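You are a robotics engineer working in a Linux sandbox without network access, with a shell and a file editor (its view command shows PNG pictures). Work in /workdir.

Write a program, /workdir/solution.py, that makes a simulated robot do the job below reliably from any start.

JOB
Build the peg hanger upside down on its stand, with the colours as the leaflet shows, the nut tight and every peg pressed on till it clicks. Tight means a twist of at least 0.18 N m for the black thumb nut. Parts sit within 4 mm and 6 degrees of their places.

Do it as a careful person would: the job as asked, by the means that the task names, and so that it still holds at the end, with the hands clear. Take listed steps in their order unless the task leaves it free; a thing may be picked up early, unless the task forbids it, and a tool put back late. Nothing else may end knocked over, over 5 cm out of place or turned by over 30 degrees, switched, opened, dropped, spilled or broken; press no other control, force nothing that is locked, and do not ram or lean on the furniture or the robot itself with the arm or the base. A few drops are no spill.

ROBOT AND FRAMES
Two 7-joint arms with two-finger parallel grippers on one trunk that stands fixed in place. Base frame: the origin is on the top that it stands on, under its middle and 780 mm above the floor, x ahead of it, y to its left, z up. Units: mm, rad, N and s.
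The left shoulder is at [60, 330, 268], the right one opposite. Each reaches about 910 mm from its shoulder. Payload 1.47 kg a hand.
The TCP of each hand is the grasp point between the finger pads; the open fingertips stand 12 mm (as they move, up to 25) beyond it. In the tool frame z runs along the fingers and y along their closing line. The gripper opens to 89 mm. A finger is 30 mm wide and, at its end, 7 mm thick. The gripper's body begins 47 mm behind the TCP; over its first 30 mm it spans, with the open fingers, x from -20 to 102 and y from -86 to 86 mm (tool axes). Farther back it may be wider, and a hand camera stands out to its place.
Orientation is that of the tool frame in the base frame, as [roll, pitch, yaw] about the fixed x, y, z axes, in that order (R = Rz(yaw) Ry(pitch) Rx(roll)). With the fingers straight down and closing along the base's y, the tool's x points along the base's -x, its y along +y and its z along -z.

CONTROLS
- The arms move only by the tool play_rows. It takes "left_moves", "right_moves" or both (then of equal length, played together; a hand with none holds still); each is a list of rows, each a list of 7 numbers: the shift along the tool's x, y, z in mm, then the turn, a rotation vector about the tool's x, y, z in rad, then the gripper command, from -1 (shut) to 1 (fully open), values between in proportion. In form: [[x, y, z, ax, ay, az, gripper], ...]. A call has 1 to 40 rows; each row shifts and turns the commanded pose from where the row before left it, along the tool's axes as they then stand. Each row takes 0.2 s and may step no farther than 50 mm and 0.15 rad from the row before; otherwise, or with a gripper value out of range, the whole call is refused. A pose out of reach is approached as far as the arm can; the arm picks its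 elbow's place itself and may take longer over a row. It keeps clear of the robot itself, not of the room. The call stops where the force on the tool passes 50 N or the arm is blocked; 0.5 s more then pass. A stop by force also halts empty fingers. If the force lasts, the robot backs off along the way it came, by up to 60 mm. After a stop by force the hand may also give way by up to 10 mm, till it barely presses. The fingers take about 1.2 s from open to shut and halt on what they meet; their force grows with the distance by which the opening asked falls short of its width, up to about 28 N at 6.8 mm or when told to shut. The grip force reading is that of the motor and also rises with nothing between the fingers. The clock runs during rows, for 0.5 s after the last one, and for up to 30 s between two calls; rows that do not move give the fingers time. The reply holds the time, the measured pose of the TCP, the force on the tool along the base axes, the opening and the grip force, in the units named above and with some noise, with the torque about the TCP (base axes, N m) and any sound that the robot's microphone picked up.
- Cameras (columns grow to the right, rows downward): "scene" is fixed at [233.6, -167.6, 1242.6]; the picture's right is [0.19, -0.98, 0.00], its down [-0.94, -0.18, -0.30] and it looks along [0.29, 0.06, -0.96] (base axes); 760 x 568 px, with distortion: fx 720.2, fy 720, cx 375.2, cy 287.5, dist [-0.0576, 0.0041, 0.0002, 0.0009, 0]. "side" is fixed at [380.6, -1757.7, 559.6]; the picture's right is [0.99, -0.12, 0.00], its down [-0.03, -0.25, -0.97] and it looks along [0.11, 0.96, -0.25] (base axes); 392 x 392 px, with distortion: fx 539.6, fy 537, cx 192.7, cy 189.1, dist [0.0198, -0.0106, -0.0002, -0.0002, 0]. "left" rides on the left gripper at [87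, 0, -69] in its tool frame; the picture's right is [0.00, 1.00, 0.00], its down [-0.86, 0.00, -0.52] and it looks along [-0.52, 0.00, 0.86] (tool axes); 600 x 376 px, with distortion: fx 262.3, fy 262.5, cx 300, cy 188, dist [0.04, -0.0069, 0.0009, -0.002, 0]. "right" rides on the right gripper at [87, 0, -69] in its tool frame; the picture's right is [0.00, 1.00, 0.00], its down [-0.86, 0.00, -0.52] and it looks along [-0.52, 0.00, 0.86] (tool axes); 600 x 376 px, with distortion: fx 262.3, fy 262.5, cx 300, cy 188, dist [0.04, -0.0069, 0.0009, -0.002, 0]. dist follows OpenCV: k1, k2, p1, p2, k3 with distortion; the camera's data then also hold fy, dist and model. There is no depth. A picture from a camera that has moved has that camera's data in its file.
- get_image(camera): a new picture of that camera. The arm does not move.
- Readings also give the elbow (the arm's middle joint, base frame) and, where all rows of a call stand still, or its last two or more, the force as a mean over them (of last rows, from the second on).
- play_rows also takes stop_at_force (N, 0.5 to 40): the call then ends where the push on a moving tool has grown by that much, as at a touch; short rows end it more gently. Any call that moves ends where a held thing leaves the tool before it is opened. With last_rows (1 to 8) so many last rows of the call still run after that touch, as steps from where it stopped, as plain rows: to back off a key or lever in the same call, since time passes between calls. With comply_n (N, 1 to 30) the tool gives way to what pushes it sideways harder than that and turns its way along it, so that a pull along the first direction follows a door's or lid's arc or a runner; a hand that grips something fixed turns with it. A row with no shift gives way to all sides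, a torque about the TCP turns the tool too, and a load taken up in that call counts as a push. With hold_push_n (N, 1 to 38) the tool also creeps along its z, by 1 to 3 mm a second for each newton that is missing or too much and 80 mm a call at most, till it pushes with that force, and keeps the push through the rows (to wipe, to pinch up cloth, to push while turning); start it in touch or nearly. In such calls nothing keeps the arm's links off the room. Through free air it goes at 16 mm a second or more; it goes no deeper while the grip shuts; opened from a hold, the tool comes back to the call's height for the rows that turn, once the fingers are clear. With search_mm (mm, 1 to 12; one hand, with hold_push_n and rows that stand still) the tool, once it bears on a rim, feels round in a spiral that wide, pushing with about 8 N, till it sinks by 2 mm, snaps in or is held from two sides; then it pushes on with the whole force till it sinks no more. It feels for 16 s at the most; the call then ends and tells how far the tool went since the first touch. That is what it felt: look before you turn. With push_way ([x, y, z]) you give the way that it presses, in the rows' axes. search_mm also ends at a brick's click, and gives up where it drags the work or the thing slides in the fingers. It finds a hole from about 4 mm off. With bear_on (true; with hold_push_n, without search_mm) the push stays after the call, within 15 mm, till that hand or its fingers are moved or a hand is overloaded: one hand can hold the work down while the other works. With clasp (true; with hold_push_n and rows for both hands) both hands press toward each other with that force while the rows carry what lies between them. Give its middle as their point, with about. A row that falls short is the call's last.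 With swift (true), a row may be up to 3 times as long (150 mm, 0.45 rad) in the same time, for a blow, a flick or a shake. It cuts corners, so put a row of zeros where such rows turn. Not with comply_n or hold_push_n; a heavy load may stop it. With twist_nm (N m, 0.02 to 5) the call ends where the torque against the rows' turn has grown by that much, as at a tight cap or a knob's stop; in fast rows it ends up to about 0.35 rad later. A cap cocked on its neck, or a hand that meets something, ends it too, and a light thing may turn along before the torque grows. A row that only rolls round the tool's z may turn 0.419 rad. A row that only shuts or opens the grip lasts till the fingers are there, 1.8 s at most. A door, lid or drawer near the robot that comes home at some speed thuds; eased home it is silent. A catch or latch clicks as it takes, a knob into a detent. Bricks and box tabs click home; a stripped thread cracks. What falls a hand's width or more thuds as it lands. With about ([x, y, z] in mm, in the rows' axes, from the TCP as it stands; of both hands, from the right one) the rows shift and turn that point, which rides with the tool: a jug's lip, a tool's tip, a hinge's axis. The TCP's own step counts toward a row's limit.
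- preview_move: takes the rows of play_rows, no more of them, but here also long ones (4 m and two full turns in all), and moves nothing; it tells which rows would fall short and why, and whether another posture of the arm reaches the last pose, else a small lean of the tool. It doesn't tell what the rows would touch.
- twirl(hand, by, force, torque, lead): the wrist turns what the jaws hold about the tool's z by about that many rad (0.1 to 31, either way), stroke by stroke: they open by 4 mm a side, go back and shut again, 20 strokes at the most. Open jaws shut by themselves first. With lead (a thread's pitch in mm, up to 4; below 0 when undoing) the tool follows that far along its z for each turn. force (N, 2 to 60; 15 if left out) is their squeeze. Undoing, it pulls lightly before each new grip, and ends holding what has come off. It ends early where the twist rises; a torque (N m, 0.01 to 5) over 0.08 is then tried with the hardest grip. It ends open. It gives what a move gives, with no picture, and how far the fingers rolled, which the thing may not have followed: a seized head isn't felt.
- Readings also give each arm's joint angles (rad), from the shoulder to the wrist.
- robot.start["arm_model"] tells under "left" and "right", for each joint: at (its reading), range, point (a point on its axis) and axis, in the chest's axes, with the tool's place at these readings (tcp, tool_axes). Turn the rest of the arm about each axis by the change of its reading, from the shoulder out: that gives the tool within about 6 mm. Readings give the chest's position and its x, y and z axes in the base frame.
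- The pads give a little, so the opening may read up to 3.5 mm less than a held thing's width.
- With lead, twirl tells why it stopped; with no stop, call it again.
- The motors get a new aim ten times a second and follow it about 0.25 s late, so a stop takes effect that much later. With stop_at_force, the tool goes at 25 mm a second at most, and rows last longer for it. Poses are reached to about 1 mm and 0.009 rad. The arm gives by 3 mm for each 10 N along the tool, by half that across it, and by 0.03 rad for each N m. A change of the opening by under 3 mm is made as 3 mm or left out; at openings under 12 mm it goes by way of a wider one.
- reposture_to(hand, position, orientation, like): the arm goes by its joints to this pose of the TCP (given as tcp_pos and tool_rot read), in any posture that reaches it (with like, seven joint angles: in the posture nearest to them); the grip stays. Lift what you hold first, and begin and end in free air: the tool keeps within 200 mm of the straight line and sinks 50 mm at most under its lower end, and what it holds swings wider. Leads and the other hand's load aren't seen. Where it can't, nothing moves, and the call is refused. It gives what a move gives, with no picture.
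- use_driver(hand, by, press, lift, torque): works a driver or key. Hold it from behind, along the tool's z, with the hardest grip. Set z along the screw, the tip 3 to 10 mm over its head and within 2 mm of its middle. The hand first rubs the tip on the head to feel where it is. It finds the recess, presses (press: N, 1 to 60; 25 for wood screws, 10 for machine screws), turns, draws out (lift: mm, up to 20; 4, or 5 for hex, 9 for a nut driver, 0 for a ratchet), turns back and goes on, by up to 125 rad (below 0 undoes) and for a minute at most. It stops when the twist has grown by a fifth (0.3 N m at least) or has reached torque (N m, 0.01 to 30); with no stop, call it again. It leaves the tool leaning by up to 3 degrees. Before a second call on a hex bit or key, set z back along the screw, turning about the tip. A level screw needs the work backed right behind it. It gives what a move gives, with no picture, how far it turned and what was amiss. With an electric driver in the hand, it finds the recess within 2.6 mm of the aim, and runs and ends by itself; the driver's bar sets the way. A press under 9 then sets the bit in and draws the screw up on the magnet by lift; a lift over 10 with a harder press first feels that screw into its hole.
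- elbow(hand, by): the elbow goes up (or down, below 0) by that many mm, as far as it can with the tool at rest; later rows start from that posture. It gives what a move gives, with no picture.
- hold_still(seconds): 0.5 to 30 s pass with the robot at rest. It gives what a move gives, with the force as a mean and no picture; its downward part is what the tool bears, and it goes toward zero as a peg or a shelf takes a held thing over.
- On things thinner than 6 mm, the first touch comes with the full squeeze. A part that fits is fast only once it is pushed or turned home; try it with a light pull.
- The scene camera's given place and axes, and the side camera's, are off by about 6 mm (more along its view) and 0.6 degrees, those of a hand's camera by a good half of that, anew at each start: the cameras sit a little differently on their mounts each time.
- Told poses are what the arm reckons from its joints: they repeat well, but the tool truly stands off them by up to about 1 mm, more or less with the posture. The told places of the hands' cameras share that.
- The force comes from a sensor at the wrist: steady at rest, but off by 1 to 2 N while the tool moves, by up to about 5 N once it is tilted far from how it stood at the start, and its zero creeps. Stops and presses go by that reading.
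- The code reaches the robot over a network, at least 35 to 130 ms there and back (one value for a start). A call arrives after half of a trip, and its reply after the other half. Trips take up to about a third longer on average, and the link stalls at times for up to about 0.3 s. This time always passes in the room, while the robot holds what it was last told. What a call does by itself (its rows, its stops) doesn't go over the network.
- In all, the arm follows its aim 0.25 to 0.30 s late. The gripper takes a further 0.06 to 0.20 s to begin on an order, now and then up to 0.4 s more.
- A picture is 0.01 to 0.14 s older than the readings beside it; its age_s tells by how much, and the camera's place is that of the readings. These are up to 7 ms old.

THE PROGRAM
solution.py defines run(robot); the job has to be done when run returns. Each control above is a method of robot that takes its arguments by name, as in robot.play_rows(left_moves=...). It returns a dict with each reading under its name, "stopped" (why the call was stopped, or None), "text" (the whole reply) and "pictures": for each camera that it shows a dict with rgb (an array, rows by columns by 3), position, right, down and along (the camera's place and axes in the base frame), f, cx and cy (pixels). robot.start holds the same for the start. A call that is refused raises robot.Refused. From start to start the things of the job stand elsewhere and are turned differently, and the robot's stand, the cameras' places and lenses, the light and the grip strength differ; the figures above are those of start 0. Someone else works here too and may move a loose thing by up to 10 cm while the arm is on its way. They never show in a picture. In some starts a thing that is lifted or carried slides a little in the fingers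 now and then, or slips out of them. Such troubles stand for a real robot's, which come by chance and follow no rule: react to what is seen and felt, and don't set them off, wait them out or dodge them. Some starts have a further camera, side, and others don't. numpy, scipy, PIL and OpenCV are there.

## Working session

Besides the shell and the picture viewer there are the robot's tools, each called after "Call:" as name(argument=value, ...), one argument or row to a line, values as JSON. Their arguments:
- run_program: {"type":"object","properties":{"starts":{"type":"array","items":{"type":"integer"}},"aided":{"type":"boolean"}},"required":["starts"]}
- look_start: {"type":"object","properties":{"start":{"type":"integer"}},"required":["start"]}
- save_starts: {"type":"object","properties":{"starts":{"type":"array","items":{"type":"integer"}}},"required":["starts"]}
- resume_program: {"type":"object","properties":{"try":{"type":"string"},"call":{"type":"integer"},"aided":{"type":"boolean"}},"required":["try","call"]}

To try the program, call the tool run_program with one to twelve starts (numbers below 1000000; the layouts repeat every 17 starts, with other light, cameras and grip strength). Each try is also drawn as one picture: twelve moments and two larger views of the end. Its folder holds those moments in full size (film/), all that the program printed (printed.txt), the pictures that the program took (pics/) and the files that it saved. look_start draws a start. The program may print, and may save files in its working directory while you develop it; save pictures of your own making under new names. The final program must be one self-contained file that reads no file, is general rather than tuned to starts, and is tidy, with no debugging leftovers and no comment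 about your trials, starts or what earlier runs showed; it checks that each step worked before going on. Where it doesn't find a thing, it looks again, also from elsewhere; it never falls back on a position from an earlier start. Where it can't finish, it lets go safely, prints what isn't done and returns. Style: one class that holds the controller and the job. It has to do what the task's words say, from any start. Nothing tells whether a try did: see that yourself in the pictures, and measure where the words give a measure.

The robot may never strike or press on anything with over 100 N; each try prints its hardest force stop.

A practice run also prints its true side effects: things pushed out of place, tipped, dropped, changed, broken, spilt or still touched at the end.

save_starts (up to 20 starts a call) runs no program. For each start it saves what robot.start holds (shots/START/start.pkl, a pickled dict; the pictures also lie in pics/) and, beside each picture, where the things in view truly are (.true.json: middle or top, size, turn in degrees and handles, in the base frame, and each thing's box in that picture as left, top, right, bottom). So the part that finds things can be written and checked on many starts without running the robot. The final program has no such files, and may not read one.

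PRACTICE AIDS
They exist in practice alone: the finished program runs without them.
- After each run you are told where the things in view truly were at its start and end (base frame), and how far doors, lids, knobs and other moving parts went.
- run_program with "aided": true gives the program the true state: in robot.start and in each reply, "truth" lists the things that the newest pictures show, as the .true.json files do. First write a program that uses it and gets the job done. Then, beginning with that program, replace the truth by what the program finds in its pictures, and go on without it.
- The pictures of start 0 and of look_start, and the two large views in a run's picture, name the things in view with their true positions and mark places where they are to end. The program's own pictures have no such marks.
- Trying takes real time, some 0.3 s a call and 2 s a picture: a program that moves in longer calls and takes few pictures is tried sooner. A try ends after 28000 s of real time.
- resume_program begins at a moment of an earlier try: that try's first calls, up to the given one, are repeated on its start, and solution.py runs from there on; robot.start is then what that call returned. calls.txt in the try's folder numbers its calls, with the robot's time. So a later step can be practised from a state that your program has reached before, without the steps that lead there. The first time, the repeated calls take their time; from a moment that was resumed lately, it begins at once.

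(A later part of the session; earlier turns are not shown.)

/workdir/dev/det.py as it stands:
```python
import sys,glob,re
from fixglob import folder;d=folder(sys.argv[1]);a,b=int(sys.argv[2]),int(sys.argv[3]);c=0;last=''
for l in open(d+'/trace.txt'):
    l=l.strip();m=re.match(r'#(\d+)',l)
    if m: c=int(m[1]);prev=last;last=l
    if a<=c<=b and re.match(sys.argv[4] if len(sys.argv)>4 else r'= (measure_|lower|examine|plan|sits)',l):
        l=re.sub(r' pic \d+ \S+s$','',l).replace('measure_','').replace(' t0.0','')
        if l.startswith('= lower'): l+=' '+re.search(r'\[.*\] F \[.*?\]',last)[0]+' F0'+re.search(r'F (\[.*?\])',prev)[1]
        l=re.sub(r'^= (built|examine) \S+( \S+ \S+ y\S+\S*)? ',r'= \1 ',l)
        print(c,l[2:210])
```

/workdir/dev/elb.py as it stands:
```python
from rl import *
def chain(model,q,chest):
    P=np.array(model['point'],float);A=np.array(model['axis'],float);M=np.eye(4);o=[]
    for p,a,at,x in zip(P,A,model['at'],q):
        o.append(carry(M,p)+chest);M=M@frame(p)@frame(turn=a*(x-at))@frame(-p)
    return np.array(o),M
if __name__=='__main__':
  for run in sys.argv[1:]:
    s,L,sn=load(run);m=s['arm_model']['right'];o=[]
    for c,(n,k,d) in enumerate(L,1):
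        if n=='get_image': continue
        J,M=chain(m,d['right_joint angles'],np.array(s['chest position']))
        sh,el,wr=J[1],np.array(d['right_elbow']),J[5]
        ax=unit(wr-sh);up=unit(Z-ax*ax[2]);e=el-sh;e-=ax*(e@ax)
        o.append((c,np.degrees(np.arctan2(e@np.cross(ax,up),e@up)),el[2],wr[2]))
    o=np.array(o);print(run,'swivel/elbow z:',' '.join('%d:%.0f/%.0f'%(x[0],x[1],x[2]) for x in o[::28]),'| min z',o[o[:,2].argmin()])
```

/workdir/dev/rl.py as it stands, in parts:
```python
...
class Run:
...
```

Call:
run_program(
  starts=[11,12,13,15,16,3],
  aided=true,
)

```text
start 11: the program ran to its end; ended at 1321 s after 626 calls; force stops 0; side effects: none; picture: runs/024_start11/film.png
truly, at the start (base frame, mm): grey hanger arm middle [256.0, -149.0, 19.0], turned 44.0 degrees; grey hanger arm middle [394.0, -117.0, 19.0], turned -66.0 degrees; grey hanger arm middle [277.0, -240.0, 19.0], turned 31.0 degrees; grey hanger arm middle [361.0, -255.0, 19.0], turned 45.0 degrees; green clamp disc middle [428.0, -349.0, 13.0], turned 97.0 degrees; black thumb nut middle [463.0, -214.0, 16.0], turned -116.0 degrees; yellow swivel peg middle [689.0, 32.0, 39.0], turned 45.0 degrees; yellow swivel peg middle [732.0, 74.0, 39.0], turned 44.0 degrees; yellow swivel peg middle [774.0, 117.0, 39.0], turned 45.0 degrees; yellow swivel peg middle [640.0, 82.0, 39.0], turned 45.0 degrees; blue swivel peg middle [682.0, 124.0, 39.0], turned 45.0 degrees; blue swivel peg middle [725.0, 166.0, 39.0], turned 44.0 degrees; blue swivel peg middle [590.0, 132.0, 39.0], turned 45.0 degrees; blue swivel peg middle [633.0, 174.0, 39.0], turned 45.0 degrees; red swivel peg middle [676.0, 216.0, 39.0], turned 45.0 degrees; leaflet middle [334.0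, 101.0, 138.0], turned 48.0 degrees
truly, at the end (base frame, mm): grey hanger arm middle [570.0, -38.0, 99.0], turned 0.0 degrees; grey hanger arm middle [492.0, 42.0, 99.0], turned 89.0 degrees; grey hanger arm middle [489.0, -117.0, 99.0], turned -91.0 degrees; grey hanger arm middle [411.0, -36.0, 99.0], turned 178.0 degrees; green clamp disc middle [491.0, -37.0, 105.0], turned -68.0 degrees; black thumb nut middle [490.0, -38.0, 115.0], turned -89.0 degrees; yellow swivel peg middle [416.0, -37.0, 131.0], turned -3.0 degrees; yellow swivel peg middle [490.0, -112.0, 131.0], turned -91.0 degrees; yellow swivel peg middle [565.0, -38.0, 131.0], turned -1.0 degrees; yellow swivel peg middle [492.0, 37.0, 131.0], turned 89.0 degrees; blue swivel peg middle [493.0, 95.0, 131.0], turned 89.0 degrees; blue swivel peg middle [623.0, -38.0, 131.0], turned 0.0 degrees; blue swivel peg middle [488.0, -170.0, 131.0], turned 89.0 degrees; blue swivel peg middle [358.0, -35.0, 131.0], turned 178.0 degrees; red swivel peg middle [490.0, -38.0, 154.0], turned 45.0 degrees; spray nozzle middle [404.0, 641.0, 199.0], turned to 90.0 degrees (shut 0.0, open 90.0)
truly, parts that move: spray nozzle turns from 0 (shut) to 90 (open) degrees: 90 at the start, 90 to 90 on the way, 90 at the end
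The red part slipped out of the fingers.
The red part slipped out of the fingers.
The blue part slipped out of the fingers.
The peg hanger is built.
calls 585 pics 113 time 1320.6 cpu 41

start 12: the program ran to its end; ended at 1300 s after 607 calls; force stops 0; side effects: none; picture: runs/024_start12/film.png
truly, at the start (base frame, mm): grey hanger arm middle [445.0, -113.0, 19.0], turned 164.0 degrees; grey hanger arm middle [291.0, -184.0, 19.0], turned 45.0 degrees; grey hanger arm middle [326.0, -220.0, 19.0], turned 45.0 degrees; grey hanger arm middle [299.0, -325.0, 19.0], turned -152.0 degrees; green clamp disc middle [367.0, -374.0, 13.0], turned -12.0 degrees; black thumb nut middle [524.0, -198.0, 16.0], turned -67.0 degrees; yellow swivel peg middle [689.0, 32.0, 39.0], turned 45.0 degrees; yellow swivel peg middle [732.0, 74.0, 39.0], turned 44.0 degrees; yellow swivel peg middle [774.0, 117.0, 39.0], turned 45.0 degrees; yellow swivel peg middle [640.0, 82.0, 39.0], turned 45.0 degrees; blue swivel peg middle [682.0, 124.0, 39.0], turned 45.0 degrees; blue swivel peg middle [725.0, 166.0, 39.0], turned 44.0 degrees; blue swivel peg middle [590.0, 132.0, 39.0], turned 45.0 degrees; blue swivel peg middle [633.0, 174.0, 39.0], turned 45.0 degrees; red swivel peg middle [676.0, 216.0, 39.0], turned 45.0 degrees; spray nozzle middle [404.0, 641.0, 199.0], turned to 90.0 degrees (shut 0.0, open 90.0)
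truly, at the end (base frame, mm): grey hanger arm middle [570.0, -40.0, 99.0], turned -2.0 degrees; grey hanger arm middle [489.0, -118.0, 99.0], turned -91.0 degrees; grey hanger arm middle [411.0, -37.0, 99.0], turned -180.0 degrees; grey hanger arm middle [492.0, 42.0, 99.0], turned 88.0 degrees; green clamp disc middle [490.0, -38.0, 105.0], turned 65.0 degrees; black thumb nut middle [490.0, -38.0, 115.0], turned 88.0 degrees; yellow swivel peg middle [416.0, -37.0, 131.0], turned 0.0 degrees; yellow swivel peg middle [489.0, -113.0, 131.0], turned -92.0 degrees; yellow swivel peg middle [565.0, -40.0, 131.0], turned -2.0 degrees; yellow swivel peg middle [492.0, 37.0, 131.0], turned 85.0 degrees; blue swivel peg middle [534.0, 111.0, 15.0], turned 58.0 degrees; blue swivel peg middle [358.0, -37.0, 131.0], turned -1.0 degrees; blue swivel peg middle [318.0, -164.0, 16.0], turned -142.0 degrees; blue swivel peg middle [493.0, 95.0, 131.0], turned 90.0 degrees; red swivel peg middle [490.0, -38.0, 154.0], turned 46.0 degrees; red iron middle [197.0, 469.0, 129.0], turned -75.0 degrees
truly, parts that move: spray nozzle turns from 0 (shut) to 90 (open) degrees: 90 at the start, 90 to 90 on the way, 90 at the end
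The blue part slipped out of the fingers.
The blue part slipped out of the fingers.
Stopped: the left hand does not get out of the way.
Stopped: the left hand does not get out of the way.
Not done: 2 x blue not mounted, arms not lined up.
calls 566 pics 109 time 1299.8 cpu 57

start 13: the program ran to its end; ended at 608 s after 233 calls; force stops 0; side effects: spray bottle tipped; spray bottle was pushed out of place; picture: runs/024_start13/film.png
truly, at the start (base frame, mm): grey hanger arm middle [463.0, -214.0, 19.0], turned -57.0 degrees; grey hanger arm middle [378.0, -105.0, 19.0], turned -131.0 degrees; grey hanger arm middle [326.0, -220.0, 19.0], turned 45.0 degrees; grey hanger arm middle [324.0, -366.0, 19.0], turned -58.0 degrees; green clamp disc middle [556.0, -127.0, 13.0], turned 144.0 degrees; black thumb nut middle [562.0, -232.0, 12.0], turned -178.0 degrees; yellow swivel peg middle [689.0, 32.0, 39.0], turned 45.0 degrees; yellow swivel peg middle [732.0, 74.0, 39.0], turned 44.0 degrees; yellow swivel peg middle [774.0, 117.0, 39.0], turned 45.0 degrees; yellow swivel peg middle [640.0, 82.0, 39.0], turned 45.0 degrees; blue swivel peg middle [682.0, 124.0, 39.0], turned 45.0 degrees; blue swivel peg middle [725.0, 166.0, 39.0], turned 44.0 degrees; blue swivel peg middle [590.0, 132.0, 39.0], turned 45.0 degrees; blue swivel peg middle [633.0, 174.0, 39.0], turned 45.0 degrees; red swivel peg middle [676.0, 216.0, 39.0], turned 45.0 degrees; spray nozzle middle [404.0, 641.0, 199.0], turned to 90.0 degrees (shut 0.0, open 90.0)
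truly, at the end (base frame, mm): grey hanger arm middle [411.0, -36.0, 99.0], turned 178.0 degrees; grey hanger arm middle [493.0, 42.0, 99.0], turned 88.0 degrees; grey hanger arm middle [488.0, -119.0, 99.0], turned -92.0 degrees; grey hanger arm middle [513.0, 37.0, 16.0], turned 150.0 degrees; green clamp disc middle [556.0, -127.0, 13.0], turned 144.0 degrees; black thumb nut middle [562.0, -232.0, 12.0], turned -178.0 degrees; yellow swivel peg middle [689.0, 32.0, 39.0], turned 45.0 degrees; yellow swivel peg middle [732.0, 74.0, 39.0], turned 44.0 degrees; yellow swivel peg middle [774.0, 117.0, 39.0], turned 45.0 degrees; yellow swivel peg middle [640.0, 82.0, 39.0], turned 45.0 degrees; blue swivel peg middle [682.0, 124.0, 39.0], turned 45.0 degrees; blue swivel peg middle [725.0, 166.0, 39.0], turned 44.0 degrees; blue swivel peg middle [590.0, 132.0, 39.0], turned 45.0 degrees; blue swivel peg middle [633.0, 174.0, 39.0], turned 45.0 degrees; red swivel peg middle [676.0, 216.0, 39.0], turned 45.0 degrees; heat dial middle [240.0, 486.0, 101.0], turned to 0.0 degrees (shut 0.0, open 270.0)
truly, parts that move: spray nozzle turns from 0 (shut) to 90 (open) degrees: 90 at the start, 90 to 90 on the way, 90 at the end; heat dial turns from 0 (shut) to 270 (open) degrees: 0 at the start, 0 to 0 on the way, 0 at the end
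The arm part slipped out of the fingers.
Stopped: the arm part could not be picked up.
Not done: 1 x arm not mounted, 1 x disc not mounted, 1 x nut not mounted, 1 x red not mounted, 4 x yellow not mounted, 4 x blue not mounted, nut not tight, arms not lined up.
calls 201 pics 61 time 607.6 cpu 189

start 15: the program ran to its end; ended at 1424 s after 757 calls; force stops 0; side effects: spray bottle tipped; spray bottle was pushed out of place; picture: runs/024_start15/film.png
truly, at the start (base frame, mm): grey hanger arm middle [256.0, -149.0, 19.0], turned 45.0 degrees; grey hanger arm middle [280.0, -227.0, 19.0], turned -132.0 degrees; grey hanger arm middle [417.0, -101.0, 19.0], turned 160.0 degrees; grey hanger arm middle [320.0, -281.0, 19.0], turned -133.0 degrees; green clamp disc middle [592.0, -176.0, 13.0], turned 88.0 degrees; black thumb nut middle [497.0, -244.0, 16.0], turned 62.0 degrees; yellow swivel peg middle [689.0, 32.0, 39.0], turned 45.0 degrees; yellow swivel peg middle [732.0, 74.0, 39.0], turned 45.0 degrees; yellow swivel peg middle [774.0, 117.0, 39.0], turned 45.0 degrees; yellow swivel peg middle [640.0, 82.0, 39.0], turned 45.0 degrees; blue swivel peg middle [682.0, 124.0, 39.0], turned 45.0 degrees; blue swivel peg middle [725.0, 166.0, 39.0], turned 44.0 degrees; blue swivel peg middle [590.0, 132.0, 39.0], turned 45.0 degrees; blue swivel peg middle [633.0, 174.0, 39.0], turned 45.0 degrees; red swivel peg middle [676.0, 216.0, 39.0], turned 45.0 degrees; spray nozzle middle [404.0, 641.0, 199.0], turned to 90.0 degrees (shut 0.0, open 90.0)
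truly, at the end (base frame, mm): grey hanger arm middle [570.0, -41.0, 99.0], turned -4.0 degrees; grey hanger arm middle [489.0, -117.0, 99.0], turned -90.0 degrees; grey hanger arm middle [491.0, 43.0, 99.0], turned 89.0 degrees; grey hanger arm middle [410.0, -37.0, 99.0], turned -180.0 degrees; green clamp disc middle [490.0, -37.0, 105.0], turned -91.0 degrees; black thumb nut middle [490.0, -37.0, 115.0], turned 90.0 degrees; yellow swivel peg middle [491.0, 38.0, 131.0], turned 89.0 degrees; yellow swivel peg middle [568.0, 2.0, 16.0], turned -149.0 degrees; yellow swivel peg middle [415.0, -37.0, 131.0], turned 1.0 degrees; yellow swivel peg middle [565.0, -41.0, 131.0], turned -178.0 degrees; blue swivel peg middle [682.0, 124.0, 39.0], turned 45.0 degrees; blue swivel peg middle [725.0, 166.0, 39.0], turned 44.0 degrees; blue swivel peg middle [590.0, 132.0, 39.0], turned 45.0 degrees; blue swivel peg middle [633.0, 174.0, 39.0], turned 45.0 degrees; red swivel peg middle [490.0, -37.0, 154.0], turned 44.0 degrees; heat dial middle [240.0, 486.0, 101.0], turned to 0.0 degrees (shut 0.0, open 270.0)
truly, parts that move: spray nozzle turns from 0 (shut) to 90 (open) degrees: 90 at the start, 90 to 90 on the way, 90 at the end; heat dial turns from 0 (shut) to 270 (open) degrees: 0 at the start, 0 to 0 on the way, 0 at the end
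The arm part slipped out of the fingers.
The yellow part slipped out of the fingers.
The yellow part slipped out of the fingers.
The yellow part slipped out of the fingers.
The yellow part slipped out of the fingers.
Stopped: the yellow part could not be picked up.
Not done: 1 x yellow not mounted, 4 x blue not mounted, arms not lined up.
calls 626 pics 148 time 1424.4 cpu 148

start 16: the program ran to its end; ended at 1412 s after 940 calls; force stops 0; side effects: none; picture: runs/024_start16/film.png
truly, at the start (base frame, mm): grey hanger arm middle [431.0, -208.0, 19.0], turned -125.0 degrees; grey hanger arm middle [340.0, -147.0, 19.0], turned -127.0 degrees; grey hanger arm middle [326.0, -220.0, 19.0], turned 45.0 degrees; grey hanger arm middle [334.0, -360.0, 19.0], turned -47.0 degrees; green clamp disc middle [543.0, -133.0, 13.0], turned -172.0 degrees; black thumb nut middle [519.0, -217.0, 16.0], turned -31.0 degrees; yellow swivel peg middle [689.0, 32.0, 39.0], turned 45.0 degrees; yellow swivel peg middle [732.0, 74.0, 39.0], turned 44.0 degrees; yellow swivel peg middle [774.0, 117.0, 39.0], turned 45.0 degrees; yellow swivel peg middle [640.0, 82.0, 39.0], turned 45.0 degrees; blue swivel peg middle [682.0, 124.0, 39.0], turned 45.0 degrees; blue swivel peg middle [725.0, 166.0, 39.0], turned 44.0 degrees; blue swivel peg middle [591.0, 132.0, 39.0], turned 45.0 degrees; blue swivel peg middle [633.0, 174.0, 39.0], turned 45.0 degrees; red swivel peg middle [676.0, 216.0, 39.0], turned 45.0 degrees; spray nozzle middle [404.0, 641.0, 199.0], turned to 90.0 degrees (shut 0.0, open 90.0)
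truly, at the end (base frame, mm): grey hanger arm middle [490.0, 43.0, 99.0], turned 91.0 degrees; grey hanger arm middle [411.0, -38.0, 99.0], turned -179.0 degrees; grey hanger arm middle [571.0, -33.0, 99.0], turned 3.0 degrees; grey hanger arm middle [490.0, -117.0, 99.0], turned -92.0 degrees; green clamp disc middle [491.0, -36.0, 105.0], turned 49.0 degrees; black thumb nut middle [491.0, -37.0, 115.0], turned 103.0 degrees; yellow swivel peg middle [604.0, -130.0, 16.0], turned 125.0 degrees; yellow swivel peg middle [416.0, -38.0, 131.0], turned 1.0 degrees; yellow swivel peg middle [490.0, -112.0, 131.0], turned -92.0 degrees; yellow swivel peg middle [490.0, 38.0, 131.0], turned 91.0 degrees; blue swivel peg middle [683.0, 124.0, 39.0], turned 45.0 degrees; blue swivel peg middle [725.0, 166.0, 39.0], turned 44.0 degrees; blue swivel peg middle [591.0, 132.0, 39.0], turned 45.0 degrees; blue swivel peg middle [633.0, 174.0, 39.0], turned 45.0 degrees; red swivel peg middle [491.0, -37.0, 154.0], turned 48.0 degrees; spray head middle [418.0, 593.0, 111.0], turned -73.0 degrees
truly, parts that move: spray nozzle turns from 0 (shut) to 90 (open) degrees: 90 at the start, 90 to 90 on the way, 90 at the end
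The disc part slipped out of the fingers.
The yellow part slipped out of the fingers.
Stopped: the right hand does not get out of the way.
Stopped: the right hand does not get out of the way.
Not done: 1 x yellow not mounted, 4 x blue not mounted, arms not lined up.
calls 633 pics 132 time 1411.9 cpu 92

start 3: the program ran to its end; ended at 1332 s after 645 calls; force stops 0; side effects: none; picture: runs/024_start3/film.png
truly, at the start (base frame, mm): grey hanger arm middle [256.0, -149.0, 19.0], turned 45.0 degrees; grey hanger arm middle [290.0, -196.0, 19.0], turned -149.0 degrees; grey hanger arm middle [414.0, -355.0, 19.0], turned -141.0 degrees; grey hanger arm middle [468.0, -114.0, 19.0], turned 149.0 degrees; green clamp disc middle [237.0, -328.0, 10.0], turned -96.0 degrees; black thumb nut middle [292.0, -272.0, 16.0], turned 140.0 degrees; yellow swivel peg middle [689.0, 32.0, 39.0], turned 45.0 degrees; yellow swivel peg middle [732.0, 74.0, 39.0], turned 45.0 degrees; yellow swivel peg middle [774.0, 117.0, 39.0], turned 45.0 degrees; yellow swivel peg middle [640.0, 82.0, 39.0], turned 45.0 degrees; blue swivel peg middle [682.0, 124.0, 39.0], turned 45.0 degrees; blue swivel peg middle [725.0, 166.0, 39.0], turned 43.0 degrees; blue swivel peg middle [590.0, 132.0, 39.0], turned 45.0 degrees; blue swivel peg middle [633.0, 174.0, 39.0], turned 45.0 degrees; red swivel peg middle [676.0, 216.0, 39.0], turned 45.0 degrees; leaflet middle [334.0, 101.0, 138.0], turned 47.0 degrees
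truly, at the end (base frame, mm): grey hanger arm middle [571.0, -38.0, 99.0], turned 0.0 degrees; grey hanger arm middle [491.0, -117.0, 99.0], turned -90.0 degrees; grey hanger arm middle [491.0, 43.0, 99.0], turned 89.0 degrees; grey hanger arm middle [411.0, -37.0, 99.0], turned 180.0 degrees; green clamp disc middle [491.0, -38.0, 105.0], turned 99.0 degrees; black thumb nut middle [491.0, -37.0, 115.0], turned 125.0 degrees; yellow swivel peg middle [416.0, -37.0, 131.0], turned -1.0 degrees; yellow swivel peg middle [491.0, -112.0, 131.0], turned -89.0 degrees; yellow swivel peg middle [566.0, -38.0, 131.0], turned 0.0 degrees; yellow swivel peg middle [491.0, 38.0, 131.0], turned 89.0 degrees; blue swivel peg middle [492.0, 96.0, 131.0], turned 90.0 degrees; blue swivel peg middle [624.0, -38.0, 131.0], turned 0.0 degrees; blue swivel peg middle [491.0, -170.0, 131.0], turned -90.0 degrees; blue swivel peg middle [358.0, -36.0, 131.0], turned -1.0 degrees; red swivel peg middle [491.0, -37.0, 154.0], turned 46.0 degrees; spray nozzle middle [404.0, 641.0, 199.0], turned to 90.0 degrees (shut 0.0, open 90.0)
truly, parts that move: spray nozzle turns from 0 (shut) to 90 (open) degrees: 90 at the start, 90 to 90 on the way, 90 at the end
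The nut part slipped out of the fingers.
The blue part slipped out of the fingers.
The blue part slipped out of the fingers.
The peg hanger is built.
calls 604 pics 119 time 1331.5 cpu 61
```

```bash
cd /workdir/dev; python sm.py 024_start11 024_start12 024_start13 024_start15 024_start16 024_start3 | cut -c1-1900; head -8 ../runs/024_start13/trace.txt | cut -c1-220
```

```text
== 024_start11 The red part slipped out of the fingers. / The red part slipped out of the fingers. / The blue part slipped out of the fingers. / The peg hanger is built. / calls 585 pics 113 time 1320.6 cpu 41
~ ~ ~ at stand [-0.45 -0.47  2.38] | arm@51: L4 f5 BAD[#73 its end (1 is at the shoulder); short by 6.0 mm and 0.0 rad)] | arm@77: L7 f7 | arm@103: g(c38,p-30) L8 f5 f4 | arm@130: EASE nohub L-1 | disc@156: L21 f22 | nut@181: L-1 | straight@205: [ 0.8 1.3 -0.1 -0.7] 2.9[-0.5 -0.6] [ 0.9 -0.6 -0.1 -0.6] 2.2[-0.5 -0.5] [-0.2 -0.6 -0.2 -0.5] 1.4[-0.3 -0.6] T true-2 -3 -2 -3 h[-1.0] | tighten@231: twistTrue | red@261: ~ DROP:cross TRAVELFAIL HUNT@276 STOP[#289  the held thing left the tool; the commanded ] TRAVELFAIL HUNT@289 L1 snap22 | yellow@321: L1 snap20 | yellow@350: L5 f4 snap22 | yellow@382: L1 snap17 | yellow@412: L0 snap24 | blue@443: DROP:cross TRAVELFAIL HUNT@457 L0 snap24 | blue@489: L1 snap19 | blue@519: L1 snap26 | blue@552: L1 snap26 | straight@584: [-1.1 -1.5 -0.9 0. ] 2.7[-0.7 -0.7] T true-1 -2 -1 0 h[0.0] ~
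== 024_start12 The blue part slipped out of the fingers. / The blue part slipped out of the fingers. / Stopped: the left hand does not get out of the way. / Stopped: the left hand does not get out of the way. / Not done: 2 x blue not mounted, arms not lined up. / calls 566 pics 109 time 1299.8 cpu 57
~ ~ ~ at stand [-0.23  1.23 -0.03] g(c30,p10) PUT_ASIDE@61 L-0 | arm@72: L4 f5 | arm@98: L5 f5 | arm@124: g(c34,p-10) L-1 | arm@149: g(c30,p10) L-1 | disc@174: L-0 | nut@198: L5 f6 | straight@223: [ 1.4 1. -0.4 -0.4] 3.3[-0.9 -0.2] [-0.2 1.1 -0.5 -0.5] 2.5[-0.5 -0.8] [-0.2 -0. -0.4 -0.4] 1.0[-0.7 -0.1] T true-2 -2 -3 -3 h[0.0] | tighten@249: twistTrue | red@279: ~ L1 snap27 | yellow@311: L5 f5 snap15 | yellow@339: L1 snap27 | yellow@371: L1 snap29 | yellow@404: L1 snap15 | blue@433: thud0 DROP:cross TRAVELFAIL HUNT@447 thud0 DROP:cross TRAVELFAIL HUNT@463 L1 snap25 | blue@500: L1 snap30 | blue@532: NOGRASP NOGRASP PICKFAIL NOGRASP NOGRASP PUT_ASIDE@545 L-0 ~ BAD[#557 mething outside); the commanded pose is now the measured one] STOP[#557  the arm was blocked (forearm on something ou] EASE BAD[#558  press of base, trunk or arm so far: 109 N | stops so far: 1] BAD[#559 mething outside); the commanded pose is now the measured one] STOP[#559  the arm was blocked (forearm on something ou] EASE BAD[#560  press of base, trunk or arm so far: 109 N | stops so far: 2] BAD[#561  press of base, trunk or arm so far: 109 N | stops so far: 2] TRAVELFAIL ~ BAD[#562  press of base, trunk or arm so far: 109 N | stops so far: 2] EASE BAD[#563  press of base, trunk or arm so far: 109 N | stops so far: 2] BAD[#564  press of base, trunk or arm so far: 109 N | stops so far: 2] EASE BAD[#565  press of base, trunk or arm so far: 109 N | stops so far: 2] BAD[#566  press of base, trunk or arm so far: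 109 N | stops so far: 2] TRAVELFAIL
== 024_start13 The arm part slipped out of the fingers. / Stopped: the arm part could not be picked up. / Not done: 1 x arm not mounted, 1 x disc not mounted, 1 x nut not mounted, 1 x red not mounted, 4 x yellow not mounted, 4 x blue not mounted, nut not tight, arms not lined up. / calls 201 pics 61 time 607.6 cpu 189
~ ~ ~ at stand [ 0.67 -0.75  0.71] | arm@51: DROP:cross TRAVELFAIL HUNT@65 L-0 | arm@92: L-0 | arm@117: L-1 | arm@142: NOGRASP NOGRASP ~ NOGRASP NOGRASP PICKFAIL HUNT@143 EASE EASE NOGRASP NOGRASP ~ NOGRASP NOGRASP PICKFAIL HUNT@152 NOGRASP NOGRASP ~ NOGRASP NOGRASP PICKFAIL HUNT@163 NOGRASP NOGRASP ~ NOGRASP NOGRASP PICKFAIL HUNT@168 NOGRASP NOGRASP ~ NOGRASP NOGRASP PICKFAIL HUNT@179 NOGRASP NOGRASP ~ NOGRASP NOGRASP PICKFAIL HUNT@184 NOGRASP NOGRASP ~ NOGRASP NOGRASP PICKFAIL HUNT@195 NOGRASP NOGRASP ~ NOGRASP NOGRASP PICKFAIL ~
== 024_start15 The arm part slipped out of the fingers. / The yellow part slipped out of the fingers. / The yellow part slipped out of the fingers. / The yellow part slipped out of the fingers. / The yellow part slipped out of the fingers. / Stopped: the yellow part could not be picked up. / Not done: 1 x yellow not mounted, 4 x blue not mounted, arms not lined up. / calls 626 pics 148 time 1424.4 cpu 148
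~ ~ ~ at stand [-0.38  1.06  0.52] DROP:lift PICKFAIL HUNT@64 PUT_ASIDE@78 L1 | arm@89: L5 f5 | arm@115: L-0 | arm@140: L-0 | arm@166: EASE L-0 | disc@192: L-1 | nut@216: L-1 | straight@240: [-0.2 -0.1 1.1 0.2] 2.5[-0.3 0.2] [-0.1 0. 0. 0. ] 0.2[0.4 0.1] T true-2 -2 -2 -2 h[0.0] | tighten@253: twistTrue | red@283: ~ L1 snap27 | yellow@315: DROP:lift PICKFAIL HUNT@328 L1 snap19 | yellow@367: thud0 DROP:cross TRAVELFAIL HUNT@381 DROP:lift PICKFAIL HUNT@396 L1 snap18 | yellow@434: NOGRASP NOGRASP DROP:lift PICKFAIL HUNT@447 PICKFAIL g(c38,p20) PICKFAIL NOGRASP NOGRASP ~ NOGRASP NOGRASP PICKFAIL HUNT@456 ~ NOGRASP NOGRASP PUT_ASIDE@479 L-0 ~ NOGRASP NOGRASP PUT_ASIDE@501 L-0 g(c82,p-44) L7 f6 snap26 | yellow@543: NOGRASP NOGRASP ~ NOGRASP NOGRASP PICKFAIL HUNT@544 EASE EASE g(c71,p-19) PICKFAIL NOGRASP NOGRASP ~ NOGRASP NOGRASP PICKFAIL HUNT@556 NOGRASP NOGRASP ~ NOGRASP NOGRASP PICKFAIL HUNT@575 NOGRASP NOGRASP ~ NOGRASP NOGRASP PICKFAIL HUNT@580 NOGRASP NOGRASP ~ NOGRASP NOGRASP PICKFAIL HUNT@599 BAD[#600  arm was blocked; the commanded pose is now the measured one] STOP[#600  the arm was blocked; the commanded pose is n] EASE NOGRASP NOGRASP ~ NOGRASP NOGRASP PICKFAIL HUNT@606 NOGRASP NOGRASP ~ NOGRASP NOGRASP PICKFAIL ~
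== 024_start16 The disc part slipped out of the fingers. / The yellow part slipped out of the fingers. / Stopped: the right hand does not get out of the way. / Stopped: the right hand does not get out of the way. / Not done: 1 x yellow not mounted, 4 x blue not mounted, arms not lined up. / calls 633 pics 132 time 1411.9 cpu 92
~ ~ ~ at stand [ 0.25 -0.6  -0.57] | arm@51: L4 f5 | arm@77: L-1 | arm@102: L-0 | arm@127: nohub L-0 | disc@152: thud-1 DROP:cross TRAVELFAIL HUNT@166 L20 f21 | nut@193: L5 f6 | straight@218: [ 1.5 1.1 -0. -0.4] 3.5[ 0.4 -0.6] [-0.2 1.2 -0. -0.4] 2.9[ 0.3 -0.6] [-0.2 0. 0. -0.3] 0.8[ 0.7 -0.6] T true-2 -2 -2 -3 h[-2.0] | tighten@244: twistTrue | red@274: ~ L1 snap30 | yellow@306: L1 snap26 | yellow@336: DROP:lift PICKFAIL HUNT@349 L2 snap18 | yellow@384: L3 f2 snap21 | yellow@414: NOGRASP NOGRASP PICKFAIL PICKFAIL PICKFAIL NOGRASP NOGRASP ~ NOGRASP NOGRASP PICKFAIL HUNT@423 NOGRASP NOGRASP PICKFAIL NOGRASP NOGRASP PUT_ASIDE@452 L-0 g(c82,p-44) PICKFAIL HUNT@466 NOGRASP NOGRASP PUT_ASIDE@482 L0 NOGRASP NOGRASP PUT_ASIDE@503 L-0 NOGRASP NOGRASP PUT_ASIDE@524 L0 g(c77,p-56) L8 f8 NOCLICK thud-1 BAD[#570 s end (1 is at the shoulder); short by 2.0 mm and 0.122 rad)] EASE BAD[#572 s end (1 is at the shoulder); short by 2.0 mm and 0.105 rad)] EASE BAD[#574 s end (1 is at the shoulder); short by 2.0 mm and 0.122 rad)] TRAVELFAIL NOTSIT:yellow NOTSIT:yellow PICKFAIL NOGRASP NOGRASP PUT_ASIDE@591 BAD[#592 ts end (1 is at the shoulder); short by 19.0 mm and 0.0 rad)] EASE BAD[#594 ts end (1 is at the shoulder); short by 10.0 mm and 0.0 rad)] EASE BAD[#596 its end (1 is at the shoulder); short by 8.0 mm and 0.0 rad)] TRAVELFAIL thud-1 BAD[#598 its end (1 is at the shoulder); short by 5.0 mm and 0.0 rad)] BAD[#599 ts end (1 is at the shoulder); short by 10.0 mm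 and 0.0 rad)] NOGRASP g(c203,p60) BAD[#600 ts end (1 is at the shoulder); short by 18.0 mm and 0.0 rad)] EASE BAD[#601 ts end (1 is at the shoulder); short by 10.0 mm and 0.0 rad)] PICKFAIL HUNT@603 BAD[#618  (row 2: the arm is stretched; short by 10.0 mm and 0.0 rad)] EASE BAD[#619 (row 3: the arm is stretched; short by 9.0 mm and 0.105 rad)] ~ BAD[#624 would meet the robot's body; short by 38.0 mm and 0.035 rad)] EASE BAD
== 024_start3 The nut part slipped out of the fingers. / The blue part slipped out of the fingers. / The blue part slipped out of the fingers. / The peg hanger is built. / calls 604 pics 119 time 1331.5 cpu 61
~ ~ ~ at stand [-0.09  0.27  1.43] g(c90,p-0) PUT_ASIDE@61 L-0 | arm@72: L-0 | arm@97: L-0 | arm@122: L-0 | arm@147: EASE nohub L-1 | disc@173: BAD[#184 would meet the robot's body; short by 18.0 mm and 0.122 rad)] EASE L1 | nut@199: thud-0 DROP:cross TRAVELFAIL HUNT@213 L-1 | straight@239: [-0.5 -0.2 -0.2 0.7] 1.6[-0.8 -0.3] T true-3 -3 -2 -2 h[-1.0] | tighten@239: twistTrue | red@269: ~ L0 snap19 | yellow@299: L1 snap23 | yellow@329: L1 snap27 | yellow@361: L3 f1 snap24 | yellow@392: L0 snap16 | blue@421: L0 snap30 NOTSIT:arm | blue@457: DROP:lift PICKFAIL HUNT@470 L1 snap20 NOTSIT:arm | blue@510: L1 snap23 | blue@542: DROP:lift PICKFAIL HUNT@555 L1 snap25 | straight@589: [-1.9 -1.5 -3.1 -1.6] 7.1[ 0.1 -0.2] [-0.4 -0. 0.1 -0.2] 1.6[-0. -0.9] T true-1 0 0 0 h[0.0] ~
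> survey call 0
 > park call 0
    #1 play_ t5 l [360.1, 580.0, 408.7] F [0.1, 0.0, 0.1] w 88.8 j5 -0.0 j7 0.02 
  = travel T(359.9 580.1 408.0 y39.8 p0 r-0) -> True  pic 0 0.0s
 < park -> None  pic 0 0.0s
   #3 play_ t11 r [319.1, -268.2, 245.7] F [0.3, 0.2, -0.2] w 88.8 j5 -0.6 j7 -0.00 
 = travel T(318.9 -267.7 245.7 y45.0 p10 r-0) -> True  pic 1 0.0s
   #5 play_ t14 r [604.6, 46.3, 209.5] F [0.2, -0.3, -0.2] w 88.8 j5 -0.6 j7 0.15 
```

View /workdir/runs/024_start13/film.png

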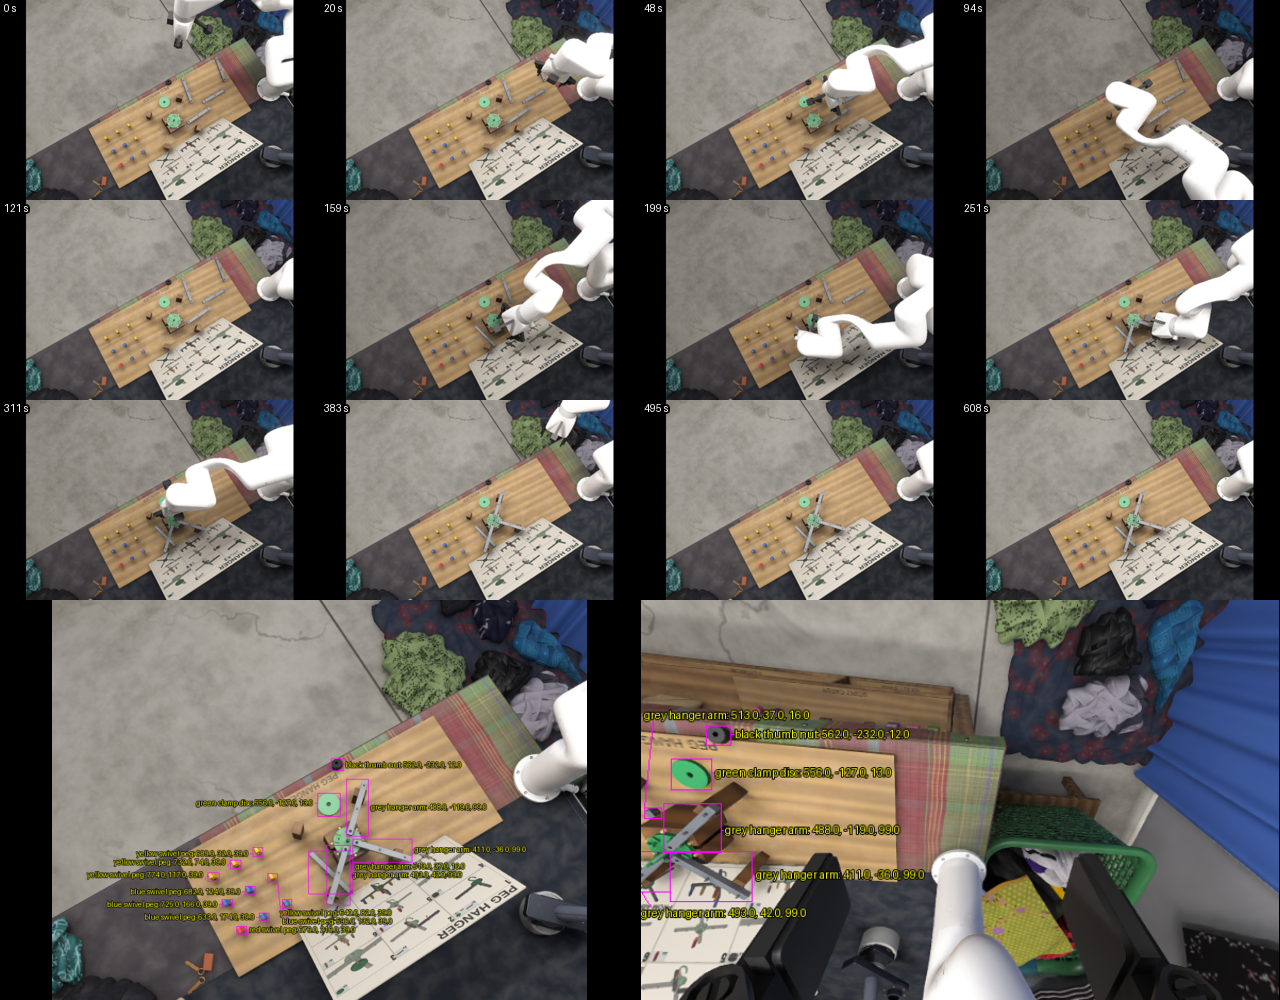

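```bash
cd /workdir/dev; python det.py 024_start13 142 146 '#|= travel|> hunt' | cut -c1-170; echo; python det.py 024_start12 543 560 '#|= travel|= plan' | cut -c1-260; python - <<'E'
from rl import *
from elb import chain
for run,h,cs in (('024_start12','left',list(range(280,545,22))+list(range(544,562))),):
    R=Run(run)
    for c in cs:
        n,k,d=R.L[c-1]
        if n!='get_image': print(c,np.round(d[h+'_joint angles'],2),np.round(d[h+'_elbow']),np.round(d[h+'_tcp_pos']))
E
```

```text
143 43 play_ t326 r [359.9, -578.5, 408.8] F [0.5, -0.3, -0.1] w 88.8 j5 -0.4 j7 0.34
143 travel T(359.9 -579.9 408.0 y-39.8 p0 r-0) -> True 
143 hunt arm T(359.5 579.5 407.8 y40.0 p0 r0) call 143
144 44 play_ t331 l [402.9, 534.8, 194.7] F [2.0, -1.2, 18.1] w 83.1 j5 -0.2 j7 1.97
145 45 play_ t333 l [402.4, 537.1, 194.9] F [1.6, -0.8, 17.5] w 82.5 j5 0.2 j7 1.60
146 46 play_ t335 l [397.9, 536.0, 184.5] F [1.5, -1.7, 20.1] w 80.1 j5 -0.2 j7 1.97
146 travel T(396.7 535.6 183.3 y129.8 p20 r-0) -> True 

544 44 play_ t1259 l [553.2, 136.5, 50.4] F [0.0, -0.2, 0.1] w 12.7 j5 0.3 j7 0.83
545 45 play_ t1261 l [553.1, 136.4, 103.3] F [0.1, -0.3, -0.1] w 12.7 j5 0.2 j7 0.88
546 46 play_ t1265 l [306.4, -170.6, 220.9] F [0.1, -0.3, -0.1] w 12.7 j5 0.1 j7 1.72
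547 47 play_ t1267 l [307.2, -170.3, 104.0] F [0.2, -0.4, 0.1] w 12.7 j5 0.1 j7 1.70
547 travel T(307.3 -172.5 103.4 y38.5 p-0 r-0) -> True 
549 49 play_ t1270 l [307.6, -172.1, 52.9] F [0.0, -0.4, 0.2] w 12.7 j5 0.1 j7 1.69
550 50 play_ t1271 l [306.9, -171.7, 46.4] F [0.1, -0.3, -0.1] w 12.7 j5 0.1 j7 1.69
551 51 play_ t1272 l [308.1, -171.3, 42.0] F [0.3, -0.2, -0.1] w 12.7 j5 0.2 j7 1.68
552 52 play_ t1274 l [307.2, -172.6, 40.9] F [-0.1, -0.5, 0.2] w 12.7 j5 0.1 j7 1.69
553 53 play_ t1275 l [307.4, -172.4, 38.3] F [-0.2, -0.4, 1.0] w 12.7 j5 0.1 j7 1.69 stopped in row 6 (left hand): touch
554 54 play_ t1276 l [307.4, -172.4, 38.2] F [0.1, -0.3, 0.1] w 24.7 j5 0.1 j7 1.69
555 55 play_ t1278 l [307.3, -171.9, 58.7] F [-0.2, -0.2, 0.0] w 24.7 j5 0.1 j7 1.69
556 56 play_ t1280 l [307.5, -172.0, 113.3] F [0.0, -0.3, 0.0] w 24.7 j5 0.1 j7 1.71
557 57 play_ t1286 l [344.3, 373.0, 337.8] F [0.0, -0.4, 0.2] w 88.8 j5 -0.5 j7 1.11 the left forearm leant on something, up to 109 N | hardest press of base, trunk or arm so far: 109 N | stops so far: 1 | stoppe
558 58 play_ t1288 l [434.1, 386.8, 338.4] F [-0.3, -0.5, -0.1] w 88.8 j5 -0.5 j7 1.00 the left forearm leant on something, up to 13 N | hardest press of base, trunk or arm so far: 109 N | stops so far: 1
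559 59 play_ t1290 l [361.3, 576.8, 407.9] F [-0.3, -0.5, 0.3] w 88.8 j5 -0.7 j7 0.62 the left forearm leant on something, up to 72 N | hardest press of base, trunk or arm so far: 109 N | stops so far: 2 | stoppe
560 60 play_ t1292 l [361.0, 576.5, 407.8] F [-0.2, -0.6, 0.2] w 88.8 j5 -0.7 j7 0.62 the left forearm leant on something, up to 8 N | hardest press of base, trunk or arm so far: 109 N | stops so far: 2
280 [-0.84 -0.27  0.11  1.8   0.03  1.61 -0.03] [ 46. 306. 564.] [357. 581. 407.]
302 [ 0.11  0.43  0.7   1.72 -0.31  1.08 -1.44] [213. 279. 518.] [490. -38. 185.]
324 [ 0.04  0.26  0.61  1.91 -0.17  1.02 -0.89] [176. 296. 540.] [494.  37. 182.]
346 [ 0.51  0.92  0.06  1.18 -0.46  1.02  1.57] [290. 199. 404.] [686.  30.  68.]
368 [ 0.49  0.35  0.3   1.63 -0.11  1.18 -1.46] [182. 247. 526.] [476. -54. 219.]
390 [ 0.38  0.38  0.36  1.9   0.42  0.6  -1.18] [197. 255. 522.] [ 491. -106.  160.]
434 [ 0.17  0.7   0.26  1.09 -0.17  1.37 -1.92] [283. 279. 459.] [681. 125. 220.]
456 [ 0.18  0.52  0.21  1.82 -0.15  0.81 -1.89] [246. 286. 496.] [591. 132.  69.]
522 [ 0.78  0.02  0.16  2.26 -0.2   0.77  1.09] [ 95. 284. 560.] [356. -39. 163.]
544 [ 0.8   0.5  -0.46  1.99  0.32  0.73  0.83] [202. 216. 503.] [553. 136.  50.]
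544 [ 0.8   0.5  -0.46  1.99  0.32  0.73  0.83] [202. 216. 503.] [553. 136.  50.]
545 [ 0.83  0.39 -0.49  1.96  0.25  0.84  0.88] [183. 233. 521.] [553. 136. 103.]
546 [ 1.33  0.3  -0.25  1.68  0.09  1.16  1.72] [105. 201. 532.] [ 306. -171.  221.]
547 [ 1.3   0.44 -0.22  1.84  0.13  0.87  1.7 ] [116. 168. 512.] [ 307. -170.  104.]
549 [ 1.29  0.53 -0.2   1.86  0.14  0.76  1.69] [123. 147. 494.] [ 308. -172.   53.]
550 [ 1.29  0.55 -0.2   1.86  0.15  0.75  1.69] [124. 145. 492.] [ 307. -172.   46.]
551 [ 1.28  0.55 -0.19  1.87  0.16  0.74  1.68] [125. 143. 491.] [ 308. -171.   42.]
552 [ 1.29  0.56 -0.19  1.86  0.15  0.74  1.69] [125. 142. 489.] [ 307. -173.   41.]
553 [ 1.29  0.56 -0.19  1.86  0.15  0.74  1.69] [125. 141. 488.] [ 307. -172.   38.]
554 [ 1.29  0.56 -0.19  1.86  0.15  0.74  1.69] [125. 141. 488.] [ 307. -172.   38.]
555 [ 1.29  0.52 -0.2   1.86  0.14  0.78  1.69] [122. 149. 496.] [ 307. -172.   59.]
556 [ 1.3   0.43 -0.21  1.82  0.11  0.9   1.71] [116. 170. 513.] [ 308. -172.  113.]
557 [ 0.92 -0.91 -0.64  2.25 -0.49  1.69  1.11] [-40. 513. 481.] [344. 373. 338.]
558 [ 1.09 -0.66 -0.89  2.04 -0.5   1.56  1.  ] [ 25. 485. 520.] [434. 387. 338.]
559 [ 0.92 -0.81 -0.94  1.75 -0.66  1.87  0.62] [-21. 508. 492.] [361. 577. 408.]
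560 [ 0.92 -0.81 -0.93  1.75 -0.66  1.87  0.62] [-21. 508. 492.] [361. 576. 408.]
561 [ 0.92 -0.8  -0.95  1.74 -0.66  1.88  0.62] [-20. 507. 494.] [358. 582. 408.]
```

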